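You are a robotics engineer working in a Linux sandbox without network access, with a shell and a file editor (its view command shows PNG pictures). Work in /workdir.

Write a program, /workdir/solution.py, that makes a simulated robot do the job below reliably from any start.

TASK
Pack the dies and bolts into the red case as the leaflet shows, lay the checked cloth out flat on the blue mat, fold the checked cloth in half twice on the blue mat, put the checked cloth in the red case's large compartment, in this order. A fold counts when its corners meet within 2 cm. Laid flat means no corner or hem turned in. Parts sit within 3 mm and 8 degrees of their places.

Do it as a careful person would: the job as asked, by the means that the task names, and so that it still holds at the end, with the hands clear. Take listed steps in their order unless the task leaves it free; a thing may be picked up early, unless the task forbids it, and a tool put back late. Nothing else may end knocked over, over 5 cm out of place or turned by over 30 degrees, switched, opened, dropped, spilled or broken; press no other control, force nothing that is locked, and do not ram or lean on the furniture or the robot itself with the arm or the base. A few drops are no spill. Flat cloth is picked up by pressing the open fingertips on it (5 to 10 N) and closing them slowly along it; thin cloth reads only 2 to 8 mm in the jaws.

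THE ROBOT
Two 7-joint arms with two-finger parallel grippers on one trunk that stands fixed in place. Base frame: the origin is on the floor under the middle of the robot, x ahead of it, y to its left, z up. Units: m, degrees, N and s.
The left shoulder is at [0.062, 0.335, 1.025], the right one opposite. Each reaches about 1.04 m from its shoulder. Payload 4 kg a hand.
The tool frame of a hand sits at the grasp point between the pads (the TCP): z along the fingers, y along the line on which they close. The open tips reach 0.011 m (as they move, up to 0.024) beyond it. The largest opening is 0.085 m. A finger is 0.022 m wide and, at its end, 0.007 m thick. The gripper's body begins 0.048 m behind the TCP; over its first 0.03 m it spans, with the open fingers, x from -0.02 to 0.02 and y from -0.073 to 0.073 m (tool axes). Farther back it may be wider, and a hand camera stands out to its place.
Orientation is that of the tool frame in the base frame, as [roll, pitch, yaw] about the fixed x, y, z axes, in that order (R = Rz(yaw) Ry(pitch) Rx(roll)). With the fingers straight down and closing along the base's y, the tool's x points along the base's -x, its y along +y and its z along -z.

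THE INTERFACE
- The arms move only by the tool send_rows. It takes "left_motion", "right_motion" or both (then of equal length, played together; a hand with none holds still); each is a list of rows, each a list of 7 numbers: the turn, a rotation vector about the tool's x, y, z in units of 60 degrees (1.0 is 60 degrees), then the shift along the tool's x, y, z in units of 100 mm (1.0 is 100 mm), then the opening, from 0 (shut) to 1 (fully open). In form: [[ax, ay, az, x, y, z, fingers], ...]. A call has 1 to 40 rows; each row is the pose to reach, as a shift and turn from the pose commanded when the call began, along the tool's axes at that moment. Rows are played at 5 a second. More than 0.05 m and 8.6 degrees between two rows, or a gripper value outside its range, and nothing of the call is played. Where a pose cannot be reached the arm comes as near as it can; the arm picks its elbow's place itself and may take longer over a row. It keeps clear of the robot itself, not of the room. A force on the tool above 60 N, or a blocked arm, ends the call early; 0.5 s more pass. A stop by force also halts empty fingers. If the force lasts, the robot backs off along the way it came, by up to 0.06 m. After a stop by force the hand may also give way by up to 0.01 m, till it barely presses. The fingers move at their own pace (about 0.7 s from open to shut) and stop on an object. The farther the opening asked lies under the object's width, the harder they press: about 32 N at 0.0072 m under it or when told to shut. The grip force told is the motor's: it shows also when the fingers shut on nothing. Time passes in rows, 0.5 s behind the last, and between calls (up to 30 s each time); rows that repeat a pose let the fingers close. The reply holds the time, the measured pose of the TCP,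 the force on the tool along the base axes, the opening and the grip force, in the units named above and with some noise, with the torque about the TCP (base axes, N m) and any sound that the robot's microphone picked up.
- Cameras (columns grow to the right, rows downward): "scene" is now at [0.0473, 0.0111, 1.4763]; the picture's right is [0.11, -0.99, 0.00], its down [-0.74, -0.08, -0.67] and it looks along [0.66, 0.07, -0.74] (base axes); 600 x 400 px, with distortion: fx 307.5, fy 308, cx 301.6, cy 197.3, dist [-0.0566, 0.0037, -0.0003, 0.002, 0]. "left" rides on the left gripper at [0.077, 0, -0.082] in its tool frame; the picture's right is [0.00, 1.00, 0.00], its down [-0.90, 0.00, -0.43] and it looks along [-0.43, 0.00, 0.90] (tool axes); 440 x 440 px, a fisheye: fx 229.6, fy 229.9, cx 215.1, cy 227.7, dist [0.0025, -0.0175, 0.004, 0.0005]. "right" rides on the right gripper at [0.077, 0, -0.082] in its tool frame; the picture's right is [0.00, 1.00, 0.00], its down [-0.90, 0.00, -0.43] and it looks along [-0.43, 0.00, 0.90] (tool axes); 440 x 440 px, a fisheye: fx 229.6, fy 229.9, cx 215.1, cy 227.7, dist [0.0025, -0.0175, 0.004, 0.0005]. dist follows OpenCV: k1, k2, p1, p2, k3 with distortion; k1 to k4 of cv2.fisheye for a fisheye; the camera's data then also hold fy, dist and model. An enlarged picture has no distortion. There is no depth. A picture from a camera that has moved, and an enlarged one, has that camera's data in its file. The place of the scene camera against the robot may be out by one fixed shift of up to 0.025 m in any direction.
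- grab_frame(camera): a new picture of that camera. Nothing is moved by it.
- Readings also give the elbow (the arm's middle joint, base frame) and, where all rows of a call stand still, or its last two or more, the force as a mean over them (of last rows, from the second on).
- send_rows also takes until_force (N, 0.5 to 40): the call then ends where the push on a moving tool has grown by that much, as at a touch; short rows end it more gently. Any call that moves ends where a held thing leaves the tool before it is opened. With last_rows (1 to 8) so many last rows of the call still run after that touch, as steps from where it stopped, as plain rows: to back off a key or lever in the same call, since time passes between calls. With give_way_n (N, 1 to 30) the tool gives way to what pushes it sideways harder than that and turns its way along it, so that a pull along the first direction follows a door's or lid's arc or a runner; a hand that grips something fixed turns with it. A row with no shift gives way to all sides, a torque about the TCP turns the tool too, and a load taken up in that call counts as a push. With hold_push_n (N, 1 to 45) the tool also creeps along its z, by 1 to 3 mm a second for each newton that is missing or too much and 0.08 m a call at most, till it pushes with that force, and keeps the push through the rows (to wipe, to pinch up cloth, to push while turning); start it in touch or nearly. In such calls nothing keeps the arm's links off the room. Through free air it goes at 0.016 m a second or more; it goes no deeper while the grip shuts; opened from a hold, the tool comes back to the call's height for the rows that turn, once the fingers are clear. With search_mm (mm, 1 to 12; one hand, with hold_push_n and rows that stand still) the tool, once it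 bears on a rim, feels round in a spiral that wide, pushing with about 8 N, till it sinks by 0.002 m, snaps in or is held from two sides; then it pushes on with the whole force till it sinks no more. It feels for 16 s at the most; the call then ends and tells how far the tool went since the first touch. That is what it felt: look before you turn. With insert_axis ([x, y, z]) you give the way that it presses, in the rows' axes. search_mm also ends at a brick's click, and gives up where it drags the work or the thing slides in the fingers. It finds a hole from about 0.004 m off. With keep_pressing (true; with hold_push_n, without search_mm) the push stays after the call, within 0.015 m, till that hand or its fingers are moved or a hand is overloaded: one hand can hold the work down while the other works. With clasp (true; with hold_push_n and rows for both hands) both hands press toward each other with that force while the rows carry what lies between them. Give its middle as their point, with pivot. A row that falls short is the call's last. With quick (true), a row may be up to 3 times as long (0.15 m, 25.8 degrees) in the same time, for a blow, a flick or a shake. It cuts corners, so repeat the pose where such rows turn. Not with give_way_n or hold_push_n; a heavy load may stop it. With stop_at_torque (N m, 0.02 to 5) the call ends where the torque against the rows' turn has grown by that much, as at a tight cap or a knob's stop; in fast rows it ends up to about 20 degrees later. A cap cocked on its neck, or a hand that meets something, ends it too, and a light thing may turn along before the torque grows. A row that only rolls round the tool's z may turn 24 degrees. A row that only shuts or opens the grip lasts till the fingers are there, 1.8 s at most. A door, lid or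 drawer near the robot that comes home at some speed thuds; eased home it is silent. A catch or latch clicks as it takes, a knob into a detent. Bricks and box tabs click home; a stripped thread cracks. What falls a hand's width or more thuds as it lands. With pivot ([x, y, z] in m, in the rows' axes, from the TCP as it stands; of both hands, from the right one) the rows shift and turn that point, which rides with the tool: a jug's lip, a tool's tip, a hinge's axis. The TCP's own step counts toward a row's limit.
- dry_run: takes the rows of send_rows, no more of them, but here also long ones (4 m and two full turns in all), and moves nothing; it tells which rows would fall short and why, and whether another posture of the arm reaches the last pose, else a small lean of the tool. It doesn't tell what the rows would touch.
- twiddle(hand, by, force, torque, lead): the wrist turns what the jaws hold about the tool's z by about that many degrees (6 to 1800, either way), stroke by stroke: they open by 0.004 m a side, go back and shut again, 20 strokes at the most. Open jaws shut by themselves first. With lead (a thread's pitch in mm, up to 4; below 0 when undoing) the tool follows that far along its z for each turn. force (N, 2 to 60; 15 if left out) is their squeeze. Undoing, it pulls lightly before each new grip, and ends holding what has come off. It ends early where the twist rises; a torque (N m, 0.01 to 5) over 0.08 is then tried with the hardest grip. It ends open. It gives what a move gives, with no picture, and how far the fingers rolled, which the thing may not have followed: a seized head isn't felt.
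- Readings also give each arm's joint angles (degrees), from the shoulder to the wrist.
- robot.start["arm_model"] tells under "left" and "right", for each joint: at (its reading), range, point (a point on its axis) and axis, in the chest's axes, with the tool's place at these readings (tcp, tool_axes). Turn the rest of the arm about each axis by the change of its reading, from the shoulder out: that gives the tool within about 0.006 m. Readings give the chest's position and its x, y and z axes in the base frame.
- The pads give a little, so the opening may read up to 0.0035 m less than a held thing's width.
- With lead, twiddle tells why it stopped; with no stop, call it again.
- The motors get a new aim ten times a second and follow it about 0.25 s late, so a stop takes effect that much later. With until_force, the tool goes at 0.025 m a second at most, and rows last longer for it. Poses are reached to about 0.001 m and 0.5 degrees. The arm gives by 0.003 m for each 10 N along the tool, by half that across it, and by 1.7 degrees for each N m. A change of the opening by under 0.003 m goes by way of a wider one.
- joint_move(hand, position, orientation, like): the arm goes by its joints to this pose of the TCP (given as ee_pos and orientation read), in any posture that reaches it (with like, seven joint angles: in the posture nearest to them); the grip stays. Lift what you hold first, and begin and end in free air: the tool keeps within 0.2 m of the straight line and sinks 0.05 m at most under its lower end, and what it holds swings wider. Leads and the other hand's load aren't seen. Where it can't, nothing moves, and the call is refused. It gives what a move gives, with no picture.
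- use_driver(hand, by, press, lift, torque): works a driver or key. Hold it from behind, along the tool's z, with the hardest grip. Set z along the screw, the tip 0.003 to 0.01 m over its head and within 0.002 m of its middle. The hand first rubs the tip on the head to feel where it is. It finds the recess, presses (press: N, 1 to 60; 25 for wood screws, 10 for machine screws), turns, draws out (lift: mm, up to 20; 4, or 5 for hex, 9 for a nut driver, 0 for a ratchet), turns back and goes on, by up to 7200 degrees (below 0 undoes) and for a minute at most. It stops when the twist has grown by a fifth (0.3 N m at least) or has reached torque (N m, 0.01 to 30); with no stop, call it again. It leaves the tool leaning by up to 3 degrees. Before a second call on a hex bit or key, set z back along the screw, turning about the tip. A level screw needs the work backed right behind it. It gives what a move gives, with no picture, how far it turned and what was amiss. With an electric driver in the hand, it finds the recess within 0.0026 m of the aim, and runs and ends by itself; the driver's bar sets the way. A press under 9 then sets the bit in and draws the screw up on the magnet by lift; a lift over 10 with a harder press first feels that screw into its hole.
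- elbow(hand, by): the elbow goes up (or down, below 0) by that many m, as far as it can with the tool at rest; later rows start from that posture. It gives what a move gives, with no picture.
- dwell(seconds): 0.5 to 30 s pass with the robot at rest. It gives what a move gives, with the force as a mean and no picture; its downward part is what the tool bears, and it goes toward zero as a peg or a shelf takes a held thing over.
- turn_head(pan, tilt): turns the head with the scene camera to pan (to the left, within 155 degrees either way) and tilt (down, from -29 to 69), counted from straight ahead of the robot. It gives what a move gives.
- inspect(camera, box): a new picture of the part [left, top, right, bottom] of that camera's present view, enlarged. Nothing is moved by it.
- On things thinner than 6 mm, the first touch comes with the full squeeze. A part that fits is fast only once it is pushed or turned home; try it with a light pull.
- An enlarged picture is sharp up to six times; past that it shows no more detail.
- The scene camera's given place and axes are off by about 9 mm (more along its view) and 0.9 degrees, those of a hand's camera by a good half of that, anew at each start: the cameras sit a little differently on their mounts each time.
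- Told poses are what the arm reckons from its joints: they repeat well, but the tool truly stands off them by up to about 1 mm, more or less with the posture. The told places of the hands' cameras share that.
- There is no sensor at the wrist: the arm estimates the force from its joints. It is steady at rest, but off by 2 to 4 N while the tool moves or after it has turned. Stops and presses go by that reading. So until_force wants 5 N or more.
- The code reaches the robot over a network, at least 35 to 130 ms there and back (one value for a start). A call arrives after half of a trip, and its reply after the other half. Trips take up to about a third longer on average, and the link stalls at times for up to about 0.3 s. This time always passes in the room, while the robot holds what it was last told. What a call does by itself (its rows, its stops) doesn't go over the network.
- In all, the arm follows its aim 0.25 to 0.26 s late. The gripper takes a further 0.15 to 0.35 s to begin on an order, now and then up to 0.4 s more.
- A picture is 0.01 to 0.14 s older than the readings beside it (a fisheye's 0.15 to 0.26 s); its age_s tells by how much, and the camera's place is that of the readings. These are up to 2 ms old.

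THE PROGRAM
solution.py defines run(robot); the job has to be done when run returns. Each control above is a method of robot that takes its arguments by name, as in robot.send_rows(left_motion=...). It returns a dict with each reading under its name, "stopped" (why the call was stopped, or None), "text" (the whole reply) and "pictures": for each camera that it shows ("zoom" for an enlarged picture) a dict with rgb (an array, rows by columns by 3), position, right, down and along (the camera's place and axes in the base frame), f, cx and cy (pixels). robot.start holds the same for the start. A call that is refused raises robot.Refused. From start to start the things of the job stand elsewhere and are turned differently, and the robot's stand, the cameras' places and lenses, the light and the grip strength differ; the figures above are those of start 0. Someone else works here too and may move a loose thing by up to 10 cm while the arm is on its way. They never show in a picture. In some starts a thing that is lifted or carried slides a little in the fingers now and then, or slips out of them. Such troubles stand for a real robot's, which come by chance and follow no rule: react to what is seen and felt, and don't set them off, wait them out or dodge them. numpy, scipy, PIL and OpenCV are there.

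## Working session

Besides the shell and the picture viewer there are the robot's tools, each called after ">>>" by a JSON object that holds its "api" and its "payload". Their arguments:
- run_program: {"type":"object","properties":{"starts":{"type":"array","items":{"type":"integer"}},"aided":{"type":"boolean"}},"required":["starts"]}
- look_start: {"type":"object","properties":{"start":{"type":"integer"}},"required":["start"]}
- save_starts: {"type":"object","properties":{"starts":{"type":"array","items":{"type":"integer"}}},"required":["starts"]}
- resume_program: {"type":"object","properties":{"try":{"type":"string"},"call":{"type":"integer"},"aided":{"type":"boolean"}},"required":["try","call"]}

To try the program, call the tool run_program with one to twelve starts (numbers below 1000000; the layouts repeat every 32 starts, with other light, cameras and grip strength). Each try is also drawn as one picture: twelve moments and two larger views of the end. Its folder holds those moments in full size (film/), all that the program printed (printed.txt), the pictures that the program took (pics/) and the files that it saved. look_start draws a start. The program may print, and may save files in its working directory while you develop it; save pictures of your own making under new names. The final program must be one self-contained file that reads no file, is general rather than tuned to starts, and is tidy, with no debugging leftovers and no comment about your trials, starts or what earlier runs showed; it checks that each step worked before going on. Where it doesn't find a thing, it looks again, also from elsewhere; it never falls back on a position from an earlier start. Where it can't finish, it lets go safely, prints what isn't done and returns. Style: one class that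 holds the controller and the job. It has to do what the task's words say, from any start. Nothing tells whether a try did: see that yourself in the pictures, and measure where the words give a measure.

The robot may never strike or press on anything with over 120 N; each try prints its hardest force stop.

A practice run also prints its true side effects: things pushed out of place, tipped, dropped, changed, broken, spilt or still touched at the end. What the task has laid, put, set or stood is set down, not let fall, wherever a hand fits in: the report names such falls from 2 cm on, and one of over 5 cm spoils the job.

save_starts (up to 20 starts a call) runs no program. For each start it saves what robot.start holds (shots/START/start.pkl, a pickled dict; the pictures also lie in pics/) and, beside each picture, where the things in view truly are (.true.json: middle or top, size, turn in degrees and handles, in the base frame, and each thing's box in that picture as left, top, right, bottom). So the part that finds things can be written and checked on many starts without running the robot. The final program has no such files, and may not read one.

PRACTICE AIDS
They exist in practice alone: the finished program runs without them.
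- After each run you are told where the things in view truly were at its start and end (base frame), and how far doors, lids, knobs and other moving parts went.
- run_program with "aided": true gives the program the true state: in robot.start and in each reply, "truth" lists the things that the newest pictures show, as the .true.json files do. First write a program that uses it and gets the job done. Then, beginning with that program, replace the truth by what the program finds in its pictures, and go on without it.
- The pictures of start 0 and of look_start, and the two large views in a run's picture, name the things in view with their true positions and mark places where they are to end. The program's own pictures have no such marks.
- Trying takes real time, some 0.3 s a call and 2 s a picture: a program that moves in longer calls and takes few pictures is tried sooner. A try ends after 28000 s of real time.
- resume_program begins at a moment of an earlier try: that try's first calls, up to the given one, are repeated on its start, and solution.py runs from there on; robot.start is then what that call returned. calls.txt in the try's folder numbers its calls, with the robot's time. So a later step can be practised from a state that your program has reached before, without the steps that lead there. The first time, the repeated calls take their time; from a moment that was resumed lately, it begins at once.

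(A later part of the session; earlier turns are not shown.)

```bash
cd /workdir && cat src/35_pack.py src/90_run.py
```

```text
    # ------------------------------------------------------------------ packing the parts

    def obstacles(self):
        """What stands on the table, as rows (x, y, radius, height) of upright cylinders."""
        rows = [(*point[:2], shape.radius, point[Z] + shape.radius * length(axis[:2]))
                for shape, base, axis, _ in self.loose + self.packed_parts()
                for point in np.linspace(base, base + axis * shape.height, 3)]
        rows += [(*point[:2], 0.002, point[Z]) for point in self.case_walls()[0][::3]]
        rows += [(*self.in_case(seat.place)[:2], BUSH_RADIUS, self.case[Z] + seat.height)
                 for seat in self.waiting_seats(BOLT)]
        rows += [(*point, 0.002, 0.025) for point in self.fixtures]
        rows += [(*point, 0.012, 0.02) for point in self.heap]
        return np.array(rows)

    def clearance(self, balls, radii):
        """The room that each of some sets of balls leaves to the things on the table, up to 5 cm."""
        things, level = self.obstacles(), balls[..., :2].reshape(-1, 2)
        things = things[length(things[:, :2] - things[:, :2].clip(level.min(0), level.max(0))) < 0.07]
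        aside = np.maximum(length(balls[..., None, :2] - things[:, :2]) - things[:, 2], 0)
        above = np.maximum(balls[..., None, Z] - things[:, 3], 0)
        return (np.hypot(aside, above) - np.asarray(radii)[:, None]).min((-1, -2), initial=0.05)

    def gripping(self, seen, headings, pitches):
        """Rows of poses with the open fingers round a part, clear of the end that goes into the case."""
        shape, base, axis, _ = seen
        ahead = direction(headings) * 0.0075 * np.clip(np.divide(pitches, 20), -1, 1)[..., None]
        ahead = ahead * np.cos(np.radians(pitches))[..., None]
        if axis[Z] > 0.7:
            point = base + axis * (0.031 if shape == BOLT else 0.010)
        else:
            point = base + axis * (0.039 if shape == BOLT else shape.height * 0.6)
            point[Z] = max(point[Z] - 0.009, self.floor_at(point[:2]) + 0.001)
        return touching(point + at_height(ahead, 0), headings, pitches, 0, 2 * shape.radius + 0.016)

    def placing(self, hold, points, headings, pitches, gap=0.0):
        """Rows of poses that bring a held part's lower end to points."""
        poses = np.column_stack(np.broadcast_arrays(0, 0, 0, headings, pitches, 0, gap)).astype(float)
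        poses[:, :3] = points - (tool_axes(poses) @ hold[..., None])[..., 0]
        return poses

    def awkwardness(self, hand, poses, room, steepest):
        """A cost for rows of poses at a part; infinite where the arm cannot take them.

        After setbacks chance has a say, so that the same try is not made over and over."""
        cramped = np.maximum(1 - self.clearance(self.hand_balls(poses), HAND_BALLS[:, -1]) / room, 0)
        wound = np.abs(wrap(poses[:, HEADING] - self.outward(hand, poses)))
        costs = 0.5 * np.abs(poses[:, PITCH] - 24) + 0.1 * wound + 80 * cramped ** 2
        costs += self.chance.uniform(0, min(10 * self.setbacks, 40), len(poses))
        usable = self.usable(hand, poses, 0.008) & self.usable(hand, changed(poses, UP * 0.06), 0.008)
        return np.where(usable & (poses[:, PITCH] > -43) & (poses[:, PITCH] < steepest), costs, np.inf)

    def plan_move(self, hand, seen, base, axis, steepest):
        """The cost of taking a part to a place, the grip for it, and the hand's heading and pitch there.

        A part is stood up or laid down by changing the hand's pitch on the way."""
        options = [(np.inf, None, None)]
        pitches, around = np.arange(-42, 66, 6.0), np.arange(-150, 151, 15.0)
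        for first, last in itertools.product(*({1, -1} if abs(a[Z]) < 0.95 else {0} for a in (seen.axis, axis))):
            tables, tilts = [], []
            for side, (point, along) in zip((first, last), (seen[1:3], (base, axis))):
                headings = [bearing(side * along)] if side else self.outward(hand, point) + around
                tables.append(combinations(headings, pitches).T)
                tilts.append(side * np.degrees(np.arccos(along[Z])) if side else 180 * (along[Z] < 0))
            tilting = wrap(tilts[0] - tilts[1])
            if abs(tilting) > 110:
                continue
            grips = self.gripping(seen, *tables[0])
            holds = ((seen.base - grips[:, :3])[:, None] @ tool_axes(grips))[:len(pitches), 0]
            holds = np.tile(holds, (tables[1].shape[1] // len(pitches), 1))
            ends = self.placing(holds, base, tables[1][0], tables[1][1] + tilting, 2 * seen.shape.radius + 0.005)
            costs = [self.awkwardness(hand, *wishes).reshape(-1, len(pitches))
                     for wishes in ((grips, 0.012, 67), (ends, 0.005, steepest))]
            pitch = np.argmin(costs[0].min(0) + costs[1].min(0))
            grip, end = (cost[:, pitch].argmin() * len(pitches) + pitch for cost in costs)
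            options.append((costs[0].flat[grip] + costs[1].flat[end], grips[grip], ends[end]))
        return min(options, key=lambda option: option[0])

    def free_spot(self):
        """A clear spot on the mat, near the robot, where a part can change hands."""
        wished = 0.09 * unit(sum(self.shoulder(hand)[:2] * length(self.shoulder(hand)) ** 4 for hand in HANDS))
        spots = at_height(level_grid((0, 0), MAT_HALF - 0.05, 0.01).reshape(-1, 2), 0)
        room = self.clearance(spots[:, None], [0.015])
        return spots[np.argmax(room - 0.1 * length(spots[:, :2] - wished + (0, 0.03)))] + UP * MAT_TOP

    def choose_move(self, seen, seat):
        """The hand, its grip, its last pose and the place for a part's next move toward its seat.

        Where the packing hand cannot take it straight there, it is first stood or laid on the mat.
        The answer is empty where no hand gets at the part."""
        spot = self.free_spot()
        hands = sorted(HANDS, key=lambda hand: hand != self.nearest_hand(seen.base))
        options = [(0, self.packer, self.in_case(seat.place, CASE_FLOOR), UP)] if seen.axis[Z] > 0.7 else []
        options += [(50, hand, spot, UP) for hand in hands]
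        if seen.axis[Z] < 0.7:
            lying = unit(at_height(direction([150, 210]), self.resting_axes(seen.shape)[1][Z]))
            options += [(200, hand, spot + UP * seen.shape.drums[0][0], axis) for hand in hands for axis in lying]
        best = (np.inf,)
        for extra, hand, base, axis in options:
            if extra < best[0]:
                cost, grip, end = self.plan_move(hand, seen, base, axis, 67 if extra else 31)
                best = min(best, (cost + extra, hand, grip, end, base, extra == 0), key=lambda plan: plan[0])
        self.note("MOVE" if best[1:] else "TROUBLE no plan", seen.shape.name, np.round(best[0]), *best[1:])
        return best[1:]

    def close_up(self, hand, *points):
        return self.enlarge(hand, np.array(points)[:, None] + 0.035 * combinations((-1, 1), (-1, 1), (0, 1)))

    def holds(self, hand, shape):
        return any(abs(self.width(hand) - 2 * radius + 0.0007) < 0.0022 for radius, _, _ in shape.drums)

    def identify(self, picture, seen):
        """What a close picture shows near an earlier sighting: that part, another one, or None."""
        def refined(guess):
            turns = [UP * 15] if abs(guess.axis[Z]) < 0.95 else []
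            guess = self.refine([picture], guess, twists(np.eye(3)[:2] * 0.012, turns), 3)
            return self.refine([picture], guess, twists(np.eye(3)[:2] * 0.003, turns))

        found = [refined(seen)]
        if found[0].support < 0.48 or seen.axis[Z] < -0.9:
            base = at_height(seen.base, self.floor_at(seen.base[:2]))
            found += [refined(Sighting(shape, base, UP, 0)) for shape in SHAPES if self.waiting_seats(shape)]
        best = max(found, key=lambda guess: guess.support)
        self.note("CLOSE", best.shape.name, best.base, best.axis, [round(float(f.support), 2) for f in found])
        return best if best.support > 0.38 else None

    def pick_up(self, hand, seen, grip):
        """Looks closely at a part and takes it; returns it as held (in the tool frame), or None."""
        self.take_turn(hand, changed(grip, UP * (0.03 if seen.shape == BOLT else 0.05), gap=0.06), 0.1)
        found = self.identify(self.close_up(hand, seen.base), seen)
        if found is None or found.shape != seen.shape or found.axis @ seen.axis < 0.7:
            self.mirages.append(seen)
            self.correct(seen, found)
            return None
        grip = self.gripping(found, *grip[HEADING:ROLL, None])[0]
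        self.move({hand: [changed(grip, z=self.pose(hand)[Z])] * 2 + [changed(grip, UP * 0.022)]}, 0.02)
        if not self.move({hand: [grip]}, 0.005, until_force=12):
            self.move({hand: [changed(grip, gap=gap) for gap in (2 * found.shape.radius, 0)]})
            if self.holds(hand, found.shape):
                pose = self.pose(hand)
                return found._replace(base=(found.base - pose[:3]) @ tool_axes(pose) * (1, 0, 1),
                                      axis=unit(found.axis @ tool_axes(pose) * (1, 0, 1)))
        self.release(hand)
        return None

    def correct(self, seen, found):
        """Notes what was found in a sighting's stead; two like parts will have been mixed up."""
        if found is not None:
            twins = [index for index, other in enumerate(self.loose) if other.shape == found.shape]
            if len(twins) >= len(self.waiting_seats(found.shape)):
                index = min(twins, key=lambda index: self.loose[index].support)
                self.loose[index] = self.loose[index]._replace(shape=seen.shape)
            self.loose.append(found._replace(support=1))

    def release(self, hand):
        """Opens the fingers a little and draws them straight up."""
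        pose = changed(self.pose(hand), gap=min(self.width(hand) + 0.006, OPEN))
        self.move({hand: [pose] * 3 + [changed(pose, UP * 0.045)]}, 0.015)

    def bring(self, hand, held, goal):
        """Carries a part to above a pose, only just over whatever lies between."""
        now = self.pose(hand)
        goal = self.unwound(hand, goal, now)
        way = np.linspace(now, goal, int(length(goal[:2] - now[:2]) / 0.03) + 3)
        ends = way[:, None, :3] + (tool_axes(way) @ np.transpose([held.base, held.base + held.axis * 0.02])).mT
        lifts = np.arange(0.034, 0.075, 0.004)[:, None] - ends[:, :, Z].min(1)
        radius = held.shape.radius + 0.012
        room = self.clearance(self.hand_balls(way) + UP * lifts[..., None, None], HAND_BALLS[:, -1])
        rim = ends[:, :1] + at_height(direction(np.arange(0, 360, 30)) * radius, 0)
        room = np.minimum(room - 0.004, self.clearance(np.concatenate([rim, ends], 1) + UP * lifts[..., None, None], [0]))
        clear = np.vstack([room[:-1] > 0.004, np.ones(len(way), bool)])
        way[:, Z] += lifts[ndimage.maximum_filter1d(clear.argmax(0), 3), np.arange(len(way))]
        self.move({hand: [way[0]]}, 0.015)
        self.go({hand: [*way[1:], way[-1]]}, step=0.035)

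    def lower(self, hand, held, base, end, depth):
        """Lowers a held part the last bit to a place; returns the height at which the hand should end."""
        over, down = (self.placing(held.base, base + UP * z, *end[HEADING:ROLL])[0] for z in (depth, -0.007))
        self.move({hand: [changed(over, z=max(over[Z], self.pose(hand)[Z])), over]}, 0.015)
        self.move({hand: [over, over, down]}, 0.0016, until_force=6)
        self.note("LOWER", (self.pose(hand) - changed(down, UP * 0.007))[:3].round(4))
        return down[Z] + 0.007

    def feel_in(self, hand):
        """Lets a part that bears on a hole's rim feel its way in."""
        pose = self.pose(hand)
        self.move({hand: [pose] * 2}, hold_push_n=6, search_mm=3, insert_axis=(-UP @ tool_axes(pose)).tolist())
        self.note("FELT", (self.pose(hand) - pose)[:3].round(4))

    def check_hold(self, hand, held):
        """How a part sits in the fingers by now."""
        pose = self.pose(hand)
        axes = tool_axes(pose)
        seen = held._replace(base=pose[:3] + axes @ held.base, axis=axes @ held.axis)
        picture = self.close_up(hand, seen.base - UP * 0.005, seen.base + UP * 0.01)
        for reach, turn, blur in ((0.008, 20, 3), (0.002, 5, 1.2)):
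            freedoms = twists(axes.T * [[reach], [0.001], [reach]], [axes[:, 1] * turn])
            seen = self.refine([picture], seen, freedoms, blur, 0.04)
        now = seen._replace(base=(seen.base - pose[:3]) @ axes, axis=seen.axis @ axes)
        self.note("HOLD", (now.base - held.base).round(4), np.degrees(np.cross(held.axis, now.axis)).round(1), round(now.support, 2))
        return now

    def insert(self, hand, held, seat, end):
        """Puts the held part into its seat, aiming by pictures of both; True once it is down.

        The part is looked at over the plain compartment, and the seat from close behind it."""
        depth = seat.height - CASE_FLOOR
        back = at_height(direction(end[HEADING]) * -(held.shape.radius + seat.radius + 0.016), 0)
        for _ in range(3):
            plain = self.in_case((DIVIDER - 0.03, seat.place[Y] / 2), 0.03)
            self.bring(hand, held, self.placing(held.base, plain, *end[HEADING:ROLL])[0])
            if not self.holds(hand, held.shape):
                break
            held = self.check_hold(hand, held)
            end[PITCH] = np.degrees(np.arctan2(held.axis[X], -held.axis[Z]))
            self.bring(hand, held, self.placing(held.base, self.in_case(seat.place, 0.03) + back, *end[HEADING:ROLL])[0])
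            picture = self.close_up(hand, self.in_case(seat.place, 0.01))
            for reach, blur in ((0.006, 2.5), (0.001, 1.2)):
                support = self.fit_case([picture], [seat], twists(np.eye(3)[:2] * reach), blur)
            self.note("SEAT", self.case, round(support, 2))
            if support < 0.3 or not self.holds(hand, held.shape):
                break
            home = self.lower(hand, held, self.in_case(seat.place, CASE_FLOOR), end, depth + 0.004)
            if 0.005 < self.pose(hand)[Z] - home < depth + 0.004:
                self.feel_in(hand)
            if self.pose(hand)[Z] - home < 0.005:
                if self.is_seated(seat, [self.close_up(hand, self.in_case(seat.place))]):
                    return True
        return False

    def set_down(self, hand, held, base, end):
        """Sets a held part down on the mat."""
        if self.holds(hand, held.shape):
            self.bring(hand, held, self.placing(held.base, base, *end[HEADING:ROLL])[0])
        if self.holds(hand, held.shape):
            self.lower(hand, held, base, end, 0.012)
            self.loose.append(held._replace(base=base, axis=tool_axes(end) @ held.axis))
        self.release(hand)

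    def move_on(self, seen, seat):
        """Takes a part one move toward its seat."""
        self.loose = [other for other in self.loose if other is not seen]
        if seen.axis[Z] > 0.7 and seen.base[Z] < self.floor_at(seen.base[:2]) + 0.003:
            seen = seen._replace(base=at_height(seen.base, self.floor_at(seen.base[:2])))
        self.lost_at = seen.base[:2]
        if not (plan := self.choose_move(seen, seat)):
            self.mirages.append(seen)
            return
        hand, grip, end, base, final = plan
        held = self.pick_up(hand, seen, grip)
        if held is None:
            return
        self.lost_at = base[:2]
        if not final:
            self.set_down(hand, held, base, end)
            return
        if self.insert(hand, held, seat, end):
            self.release(hand)
            self.packed.append(seat)
            self.setbacks = -1
        else:
            spot = self.free_spot()
            end[HEADING] = self.outward(hand, spot)
            self.set_down(hand, held, spot, end)
        if seat not in self.packed or not self.waiting_seats():
            self.check_case()

    def uncover(self):
        """Where the cloth hides or crowds a die, it is drawn aside along the mat's far edge."""
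        free = [seen for seen in self.loose if seen.shape != BOLT
                and (length(self.heap - seen.base[:2]) > seen.shape.radius + 0.008).all()]
        if len(free) < len(self.waiting_seats()) - len(self.waiting_seats(BOLT)):
            spot = self.find_heap()
            if spot[Y] > MAT_HALF[Y] / 2:
                self.trail_out(spot, np.array([0.11, -0.1]), -90)
            self.map_table()

    def pack_parts(self):
        """Packs the parts in the leaflet's order."""
        self.setbacks = min(self.setbacks, 1)
        self.check_case()
        self.map_table()
        self.uncover()
        while self.waiting_seats():
            seat = self.waiting_seats()[0]
            self.move_on(self.find_part(seat.shape), seat)
            self.setbacks += 1
            if self.setbacks > 10:
                raise RuntimeError(f"the {seat.shape.name} does not go into its place")

    # ------------------------------------------------------------------ the job

    def retreat(self):
        """Sets down whatever the hands hold, and takes them out of the way."""
        holding = {hand: self.pose(hand) for hand in HANDS if self.has_hold(hand)}
        if holding:
            self.move({hand: [changed(pose, UP * (0.008 - fingertips(pose)[Z]))]
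                       for hand, pose in holding.items()}, until_force=8)
            self.let_go(holding, 0.012)
        for hand in [*self.rest] * 2:
            with contextlib.suppress(RuntimeError, self.robot.Refused):
                self.travel({hand: self.rest[hand]})

    def attempt(self, step):
        """Does a step, starting over after troubles; returns the last one if it never gets through."""
        for _ in range(7):
            try:
                return step()
            except (RuntimeError, self.robot.Refused) as error:
                trouble = error
                self.note("TROUBLE", error)
            self.retreat()
        return trouble

    def work(self):
        steps = {"finding the mat": self.find_workplace,
                 "packing the dies and bolts": self.pack_parts,
                 "spreading, folding and stowing the cloth": self.put_cloth_away}
        for index, step in enumerate(steps.values()):
            if trouble := self.attempt(step):
                print(f"Stopped because {trouble}.  Not done: {'; '.join(list(steps)[index:])}.")
                return
        self.retreat()
        print("The parts are packed, and the cloth lies folded in the case.")


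def run(robot):
    DieSetJob(robot).work()
```

```bash
cd /workdir && sed -n 1,330p src/40_cloth.py
```

```text
    # ------------------------------------------------------------------ seeing the cloth

    def look_at_cloth(self, layers=1):
        """Looks down on the mat and makes out the cloth on it; None if it is not there."""
        hand, other, middle = self.near_hand, self.far_hand, np.zeros(2)
        square_on = -self.outward(hand, middle)
        self.travel({hand: self.viewpoint(hand, middle, 0.17, 0.36, square_on),
                     other: self.rest[other]})
        picture = self.enlarge(hand, at_height(level_grid(middle, MAT_HALF, 0.01), 0))
        return self.cloth_in(picture, layers)

    def red_lines(self, rgb):
        """How much thin red lines stand out from the pale parts of a map's colours."""
        red = np.nan_to_num(redness(rgb))
        pale = np.median(np.append(red[blueness(rgb) < -0.035], 0))
        red = np.maximum(cv2.GaussianBlur(np.maximum(red, pale - 0.015), (0, 0), 1.0), pale)
        return cv2.morphologyEx(red.astype(np.float32), cv2.MORPH_TOPHAT, disc(6))

    def heap_in(self, picture):
        """Level points, 1 cm apart, that the cloth covers in a picture.  Only its red lines tell it
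        from the table."""
        ground = level_grid((0.02, 0), (MAT_HALF[0] + 0.05, 0.55), MAP_STEP)
        rgb = self.colours(picture, at_height(ground, 0.01))
        other_red = ndimage.maximum_filter(ndimage.minimum_filter(redness(rgb) > 0.15, 6), 40)
        threads = (self.red_lines(rgb) > 0.01) & (rgb.max(-1) > 60) & ~other_red
        labels = ndimage.label(threads)[0]
        threads &= (np.bincount(labels.ravel()) > 80)[labels]
        patch = largest_patch(cv2.morphologyEx(threads.astype(np.uint8), cv2.MORPH_CLOSE, disc(24)))
        return ground[::10, ::10][patch[::10, ::10]]

    def find_heap(self):
        """A spot near the middle of the cloth with room for a pinch, wherever on the table it lies."""
        known, self.heap = self.heap, self.heap[:0]
        for spot in (known.mean(0) if len(known) else self.lost_at, *SEARCH_SPOTS, self.in_case(COMPARTMENT)[:2]):
            hand = self.nearest_hand(spot)
            self.take_turn(hand, self.viewpoint(hand, spot, 0.17, 0.32, 0, 10))
            heap = self.heap_in(self.enlarge(hand, at_height(level_grid(spot, 0.17, 0.01), 0.01)))
            if len(heap) > 30:
                room = self.clearance(at_height(heap, 0)[:, None], [0])
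                return heap[np.argmin(length(heap - heap.mean(0)) + 0.7 * heap[:, X].clip(0.13) - 5 * room)]
        raise RuntimeError("the cloth is not to be found")

    def cloth_in(self, picture, layers=1):
        ground = level_grid((0, 0), MAP_HALF, MAP_STEP)
        rgb = self.colours(picture, at_height(ground, MAT_TOP + layers * LAYER))
        blue = cv2.GaussianBlur(blueness(rgb), (0, 0), 0.8)
        if (blue <= 0.1).sum() < 2000:
            return None
        level = 0.35 * np.median(blue[blue > 0.15]) + 0.65 * np.median(blue[blue <= 0.1])
        mask = cv2.morphologyEx((blue < level).astype(np.uint8), cv2.MORPH_OPEN, disc(1))
        mask = ndimage.binary_fill_holes(largest_patch(mask)).astype(np.uint8)
        contour = cv2.findContours(mask, cv2.RETR_EXTERNAL, cv2.CHAIN_APPROX_NONE)[0][0][:, 0]
        outline = ground[contour[:, 1], contour[:, 0]]
        area = cv2.contourArea(outline.astype(np.float32), oriented=True)
        outline = ndimage.gaussian_filter1d(outline[::1 if area > 0 else -1], 1.2, 0, mode="wrap")
        depth = ndimage.distance_transform_edt(np.pad(mask, 1), MAP_STEP)[1:-1, 1:-1]
        cloth = Cloth(depth.astype(np.float32), self.red_lines(rgb), outline, abs(area), [])
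        return cloth._replace(tips=self.tips_of(cloth))

    def tips_of(self, cloth):
        """The places where the outline turns sharply."""
        outline = cloth.outline
        ahead = bearing(np.roll(outline, -14, axis=0) - outline)
        turn = wrap(ahead - bearing(outline - np.roll(outline, 14, axis=0)))
        tips = []
        peaks = (turn > 30) & (turn >= ndimage.maximum_filter1d(turn, 29, mode="wrap"))
        for index in np.flatnonzero(peaks):
            near = np.roll(outline, -index, axis=0)
            if any(length(tip.point - near[0]) < 0.01 for tip in tips):
                continue
            first, last = bearing(near[22] - near[4]), bearing(near[-22] - near[-4])
            angle = (last - first) % 360
            tip = Tip(near[0], first + angle / 2, angle, False)
            tips.append(tip._replace(corner=self.is_corner(cloth, tip)))
        return tips

    def is_corner(self, cloth, tip):
        """Tells the cloth's own corners from the ends of folds: no red line runs close by them."""
        strong = np.percentile(cloth.lines[cloth.depth > 0], 92)
        lines = level_grid((0, 0), MAP_HALF, MAP_STEP)[(cloth.lines > 0.55 * strong) & (cloth.depth > 0.0015)]
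        return bool(tip.angle < 125 and (length(lines - tip.point) < 0.0155).sum() < 6)

    def four_corners(self, cloth):
        """The points of the outline that reach farthest into its bounding rectangle's corners."""
        angle = cv2.minAreaRect(cloth.outline.astype(np.float32))[2]
        return cloth.outline[np.argmax(turned(CORNERS, wrap(angle, 90)) @ cloth.outline.T, axis=1)]

    def flaws(self, cloth, size):
        """The steps from the rim of the best fitting rectangle, of a given size, to the outline."""
        half = np.multiply(size, CLOTH_SIDE / 2)
        start = [*cloth.outline.mean(0), wrap(cv2.minAreaRect(cloth.outline.astype(np.float32))[2], 90)]
        place = least_squares(lambda at: (np.abs(turned(cloth.outline - at[:2], -at[2])) - half).max(1),
                              start, x_scale=(1, 1, 400)).x
        corners = turned(half * CORNERS, place[2]) + place[:2]
        rim = np.linspace(corners, np.roll(corners, 1, axis=0), 100).reshape(-1, 2)
        steps = cloth.outline - rim[:, None]
        return np.vstack([steps[np.arange(len(rim)), length(steps).argmin(1)],
                          steps[length(steps).argmin(0), np.arange(len(cloth.outline))]])

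    def has_shape(self, cloth, size, limit):
        return cloth is not None and length(self.flaws(cloth, size)).max() < limit

    def middle_lines(self, cloth):
        """The two lines that halve the cloth: from its left to its right edge, and near to far."""
        corners = self.four_corners(cloth)
        middles = (corners + np.roll(corners, -1, axis=0)) / 2
        lines = [first + np.linspace(-0.2, 1.2, 500)[:, None] * (last - first)
                 for first, last in (middles[::2], middles[1::2])]
        return [line[on_map(cloth.depth, line) > 0.0005][[0, -1]] for line in lines]

    # ------------------------------------------------------------------ holding the cloth

    def cheapest(self, hand, poses, costs, count=40):
        """The cheapest usable ones of rows of poses, with their costs.  A stretched arm costs extra."""
        wrists = poses[:, :3] - WRIST_BACK * tool_axes(poses)[:, :, 2]
        costs = costs + 1000 * np.maximum(length(wrists - self.shoulder(hand)) - EASY_REACH, 0)
        found = []
        for batch in np.array_split(np.argsort(costs), len(costs) // 150 + 1):
            found.extend(batch[self.usable(hand, poses[batch])])
            if len(found) >= count:
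                break
        found = np.array(found[:3 * count], int)
        return poses[found], costs[found]

    def touch_choices(self, hand, spots, headings, costs, gap, pitches=LEANS):
        """Poses with the fingertips on the mat, given a spot and a cost for each of some headings."""
        index, pitches = combinations(range(len(headings)), pitches).astype(int).T
        spots = np.broadcast_to(spots, (len(headings), 2))[index]
        headings, costs = np.array(headings)[index], np.broadcast_to(costs, len(headings))[index]
        poses = touching(at_height(spots, MAT_TOP), headings, pitches, 0, gap)
        wound = np.abs(wrap(headings - self.outward(hand, spots)))
        return self.cheapest(hand, poses, costs + 0.8 * np.abs(pitches) + 0.1 * wound)

    def spot_choices(self, hand, spot, gap, pitches=LEANS):
        """Poses with the fingertips on one spot of the mat, turned any way."""
        headings = self.outward(hand, spot) + np.arange(-90, 91, 15.0)
        return self.touch_choices(hand, spot, headings, 0, gap, pitches)

    def tip_choices(self, hand, cloth, point, heading, gap):
        """Poses for a pinch as near to a point as leaves both fingertips well on the cloth."""
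        headings = heading + np.arange(-180, 180, 15.0)
        near = level_grid(point, 0.06, 0.002).reshape(-1, 2)
        ahead, aside = direction(headings)[:, None], direction(headings + 90)[:, None]
        depth = np.min([on_map(cloth.depth, near + side * offset) for side in (1, -1)
                        for offset in (aside * (gap / 2 + 0.004), ahead * 0.015)], axis=0)
        off = length(near - point) + 10 * np.maximum(gap / 4 - depth, 0)
        costs = 0.8 * np.abs(wrap(headings - heading, 180)) + 1000 * off.min(1)
        return self.touch_choices(hand, near[off.argmin(1)], headings, costs, gap)

    def hold_choices(self, hand, point, heading, pitch):
        """Poses that hold the cloth at a point, the less turned from the given angles the better."""
        turns, pitches, rolls = combinations(np.arange(-120, 121, 15), np.arange(-24, 66, 12),
                                             np.arange(-48, 49, 12)).T
        poses = touching(point, heading + turns, pitches, rolls, 0)
        poses[:, Z] += 0.008 * np.abs(np.sin(np.radians(rolls)))
        costs = (2 * turns ** 2 + (pitches - pitch) ** 2 + 1.2 * rolls ** 2) / 50
        return self.cheapest(hand, poses, costs)

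    def pair_up(self, choices):
        """The cheapest poses, one from each hand's choices, that keep the arms apart."""
        if not all(len(poses) for poses, _ in choices.values()):
            return None, np.inf
        if len(choices) == 1:
            (hand, (poses, costs)), = choices.items()
            return {hand: poses[0]}, costs[0]
        balls = {hand: self.arm_balls(hand, self.postures(hand, poses)[0], poses)
                 for hand, (poses, _) in choices.items()}
        cost = choices["left"][1][:, None] + choices["right"][1]
        for batch in np.array_split(np.argsort(cost, axis=None), cost.size // 300 + 1):
            left, right = np.unravel_index(batch, cost.shape)
            apart = self.arms_clearance(balls["left"][left], balls["right"][right]) > 0.012
            if apart.any():
                left, right = left[apart][0], right[apart][0]
                poses = choices["left"][0][left], choices["right"][0][right]
                return dict(zip(HANDS, poses)), cost[left, right]
        return None, np.inf

    def handiest(self, choices):
        """Of both hands' choices the cheapest pose, by its hand."""
        hands = [hand for hand in HANDS if len(choices[hand][0])]
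        if not hands:
            raise RuntimeError("the cloth is out of reach")
        hand = min(hands, key=lambda hand: choices[hand][1][0])
        return {hand: choices[hand][0][0]}

    def has_hold(self, hand):
        return self.gap[hand] == 0 and self.width(hand) > 0.0009

    def hover_over(self, poses):
        """Takes hands to just above the poses, an idle hand out of the way; returns where they are."""
        hover = {hand: changed(pose, -tool_axes(pose)[:, 2] * 0.005) for hand, pose in poses.items()}
        self.travel({**self.rest, **hover}, 0.09)
        return hover

    def pinch(self, poses, toward=None, push=8):
        """Presses open fingertips on the cloth and shuts them slowly; True if all have cloth.

        A fingertip on the side of the given point stays where it is, so as not to pull there."""
        hover = self.hover_over(poses)
        ways = {}
        for hand, pose in hover.items():
            closing = direction(pose[HEADING] + 90)
            share = 0 if toward is None else closing @ unit(toward - fingertips(pose)[:2])
            gaps = pose[GAP] * np.array([1, 1, 1, 1, 1, 0.8, 0.6, 0.4, 0.2, 0, 0])
            ways[hand] = [changed(pose, at_height(closing * share * (pose[GAP] - late) / 2, 0), gap=gap)
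                          for late, gap in zip(gaps, gaps[1:])]
        self.move(ways, hold_push_n=push)
        self.move({hand: [changed(self.pose(hand), UP * 0.012)] * 2 for hand in poses})
        return all(self.has_hold(hand) for hand in poses)

    def stroke(self, poses, shifts, run_ins=((0, 0),)):
        """Glides fingertips low over the cloth by their run-ins, presses, and slides them by their shifts."""
        hover = self.hover_over({hand: changed(pose, -at_height(run_in, 0))
                                 for (hand, pose), run_in in zip(poses.items(), run_ins)})
        hover = {hand: changed(pose, at_height(run_in, 0)) for (hand, pose), run_in in zip(hover.items(), run_ins)}
        if np.any(run_ins):
            self.move({hand: [pose] for hand, pose in hover.items()}, 0.01)
        self.move({hand: [pose] * 4 + [changed(pose, at_height(shift, 0))]
                   for (hand, pose), shift in zip(hover.items(), shifts)}, 0.007, hold_push_n=6)
        self.move({hand: [changed(self.pose(hand), UP * 0.04)] for hand in poses})

    def let_go(self, hands, gap=PINCH_GAP, sweep=(0, 0)):
        """Opens the hands by a gap and lifts them; a sweep on the way lays the pinched ridge over."""
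        sweep = at_height(sweep, 0)
        poses = {hand: changed(self.pose(hand), sweep / 6, gap=min(self.width(hand) + gap, OPEN))
                 for hand in hands}
        self.move({hand: [pose] * 3 + [changed(pose, sweep + UP * z) for z in (0.002, 0.04)]
                   for hand, pose in poses.items()}, 0.013)

    def plan_carry(self, poses, stations, turns=0.0, leans=None):
        """Ways on which hands take the cloth through stations (a point for each hand), and a cost.

        At each station the hands are turned from the given poses, and may be given a lean: a level
        vector that tells which way the fingers slant, and how far."""
        ways, worst = {hand: [] for hand in poses}, 0.0
        for index, (station, turn) in enumerate(zip(stations, np.broadcast_to(turns, len(stations)))):
            choices = {}
            for (hand, pose), point in zip(poses.items(), station):
                heading = pose[HEADING] + turn
                pitch = min(pose[PITCH], 24) if leans is None else leans[index] @ direction(heading)
                choices[hand] = self.hold_choices(hand, point, heading, pitch)
            chosen, cost = self.pair_up(choices)
            if chosen is None:
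                return None, np.inf
            worst = max(worst, cost)
            for hand, pose in chosen.items():
                ways[hand].append(pose)
        return ways, worst

    def carry(self, poses, stations, turns=0.0, leans=None, step=0.028):
        """Takes the cloth, pinched in the given poses, through stations; True if it stays held."""
        ways, _ = self.plan_carry(poses, stations, turns, leans)
        if ways is None:
            raise RuntimeError("the arms cannot carry the cloth that way")
        self.note("CARRY", *[np.array(way)[:, 3:6].round().astype(int).tolist() for way in ways.values()])
        self.go(ways, step=step)
        return all(self.has_hold(hand) for hand in poses)

    def abreast(self, middles, across, span):
        """Stations for both hands on either side of the middles, the left one toward `across`."""
        half = at_height(direction(across) * span / 2, 0)
        return np.stack([middles + half, middles - half], axis=1)

    def hoist(self, poses, over, goal, turn, span, lean=None):
        """Lifts the cloth in both hands over a spot, and turns it on the way to a goal."""
        left, right = (fingertips(pose) for pose in poses.values())
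        shares = np.linspace(0, 1, int(abs(turn) / 25) + 2)
        middles = np.linspace(at_height(over, goal[Z]), goal, len(shares))
        stations = self.abreast(middles, bearing(left - right) + shares * turn, span)
        return self.carry(poses, stations, shares * turn, None if lean is None else [lean] * len(shares))

    def trailing(self, end, heading, hang, drag):
        """Points through which a hanging cloth is laid down, drawn straight on the way.

        Its lower edge comes down on a shallow slope, so that it trails and does not tuck under."""
        profile = [(hang + drag + 0.04, hang + 0.04), (hang + drag + 0.035, hang + 0.012),
                   (hang + drag - 0.035, hang - 0.018), (drag, 0.025), (0, 0.007)]
        return np.array([at_height(end - back * direction(heading), z) for back, z in profile])

    def over_edge(self, end, hang):
        """Points through which a hanging cloth is drawn up over the table's front edge and laid
        down.  The edge strokes its lower hem straight."""
        profile = [(self.front_edge - 0.04, hang + 0.04), (self.front_edge - 0.04, hang / 2),
                   (self.front_edge + 0.06, hang / 4 + 0.01), (end[X] - 0.03, 0.025), (end[X], end[Z])]
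        return np.array([(x, end[Y], z) for x, z in profile])

    def strain(self, stations):
        """A cost for how far out, and how far across each other, stations take the arms."""
        shoulders = np.array([self.shoulder(hand)[:2] for hand in HANDS])
        points = np.array(stations)[..., :2]
        crossed = np.abs(wrap(bearing(points[:, 0] - points[:, 1]) - bearing(shoulders[0] - shoulders[1])))
        out = np.maximum(length(points - shoulders).max(0) - 0.7, 0)
        if crossed.max() > 110 or out.max() > 0.26:
            return np.inf
        return 1000 * (out ** 2).sum() + 2 * max(crossed.max() - 45, 0)

    # ------------------------------------------------------------------ spreading the cloth

    def trail_out(self, spot, end=None, heading=None):
        """Lifts the cloth by one spot and trails it out, across the mat unless told otherwise.
        A corner comes last."""
        poses = self.handiest({hand: self.spot_choices(hand, spot, 0.04) for hand in HANDS})
        hand, = poses
        if end is None:
            heading = 180 + 45 * np.sign(self.shoulder(hand)[Y])
            end = 0.13 * direction(heading)
        if self.pinch(poses):
            points = at_height(0.9 * spot, 0.25), *self.trailing(end, heading, 0.28, 0.06)
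            self.carry(poses, [[point] for point in points],
                       wrap(self.outward(hand, np.zeros(2)) - poses[hand][HEADING]), step=0.035)
        self.let_go([hand])

    def hem_ends(self, cloth, tip):
        """The far ends of the two nearly straight stretches of outline that meet at a tip."""
        start = np.argmin(length(cloth.outline - tip.point))
        for sense in (1, -1):
            run = np.roll(cloth.outline, -start, axis=0)[::sense][4:230]
            bend = np.abs(wrap(bearing(run[10:] - run[:-10]) - bearing(run[10:] - tip.point)))
            yield run[np.argmax(np.append(bend, 99) > 30)]

    def pairs_to_lift(self, cloth):
        """Pairs of points to lift the cloth by, with the odds that they lie on one hem."""
        pairs = []
        for first, second in itertools.combinations(cloth.tips, 2):
            chord = second.point - first.point
            slants = wrap(np.array([first.inward - bearing(chord), bearing(-chord) - second.inward]))
            askew = min(np.abs(wrap(slants - side)).max() for side in (45, -45))
            odds = (0.1, 0.3, 1.0)[first.corner + second.corner] * np.interp(askew, (15, 45), (1, 0.5))
            odds *= np.interp(length(chord), (0.07, 0.1, 0.25, 0.275, 0.3), (0, 0.8, 1, 1, 0.05))
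            pairs.append((odds, np.array([first.point, second.point])))
```

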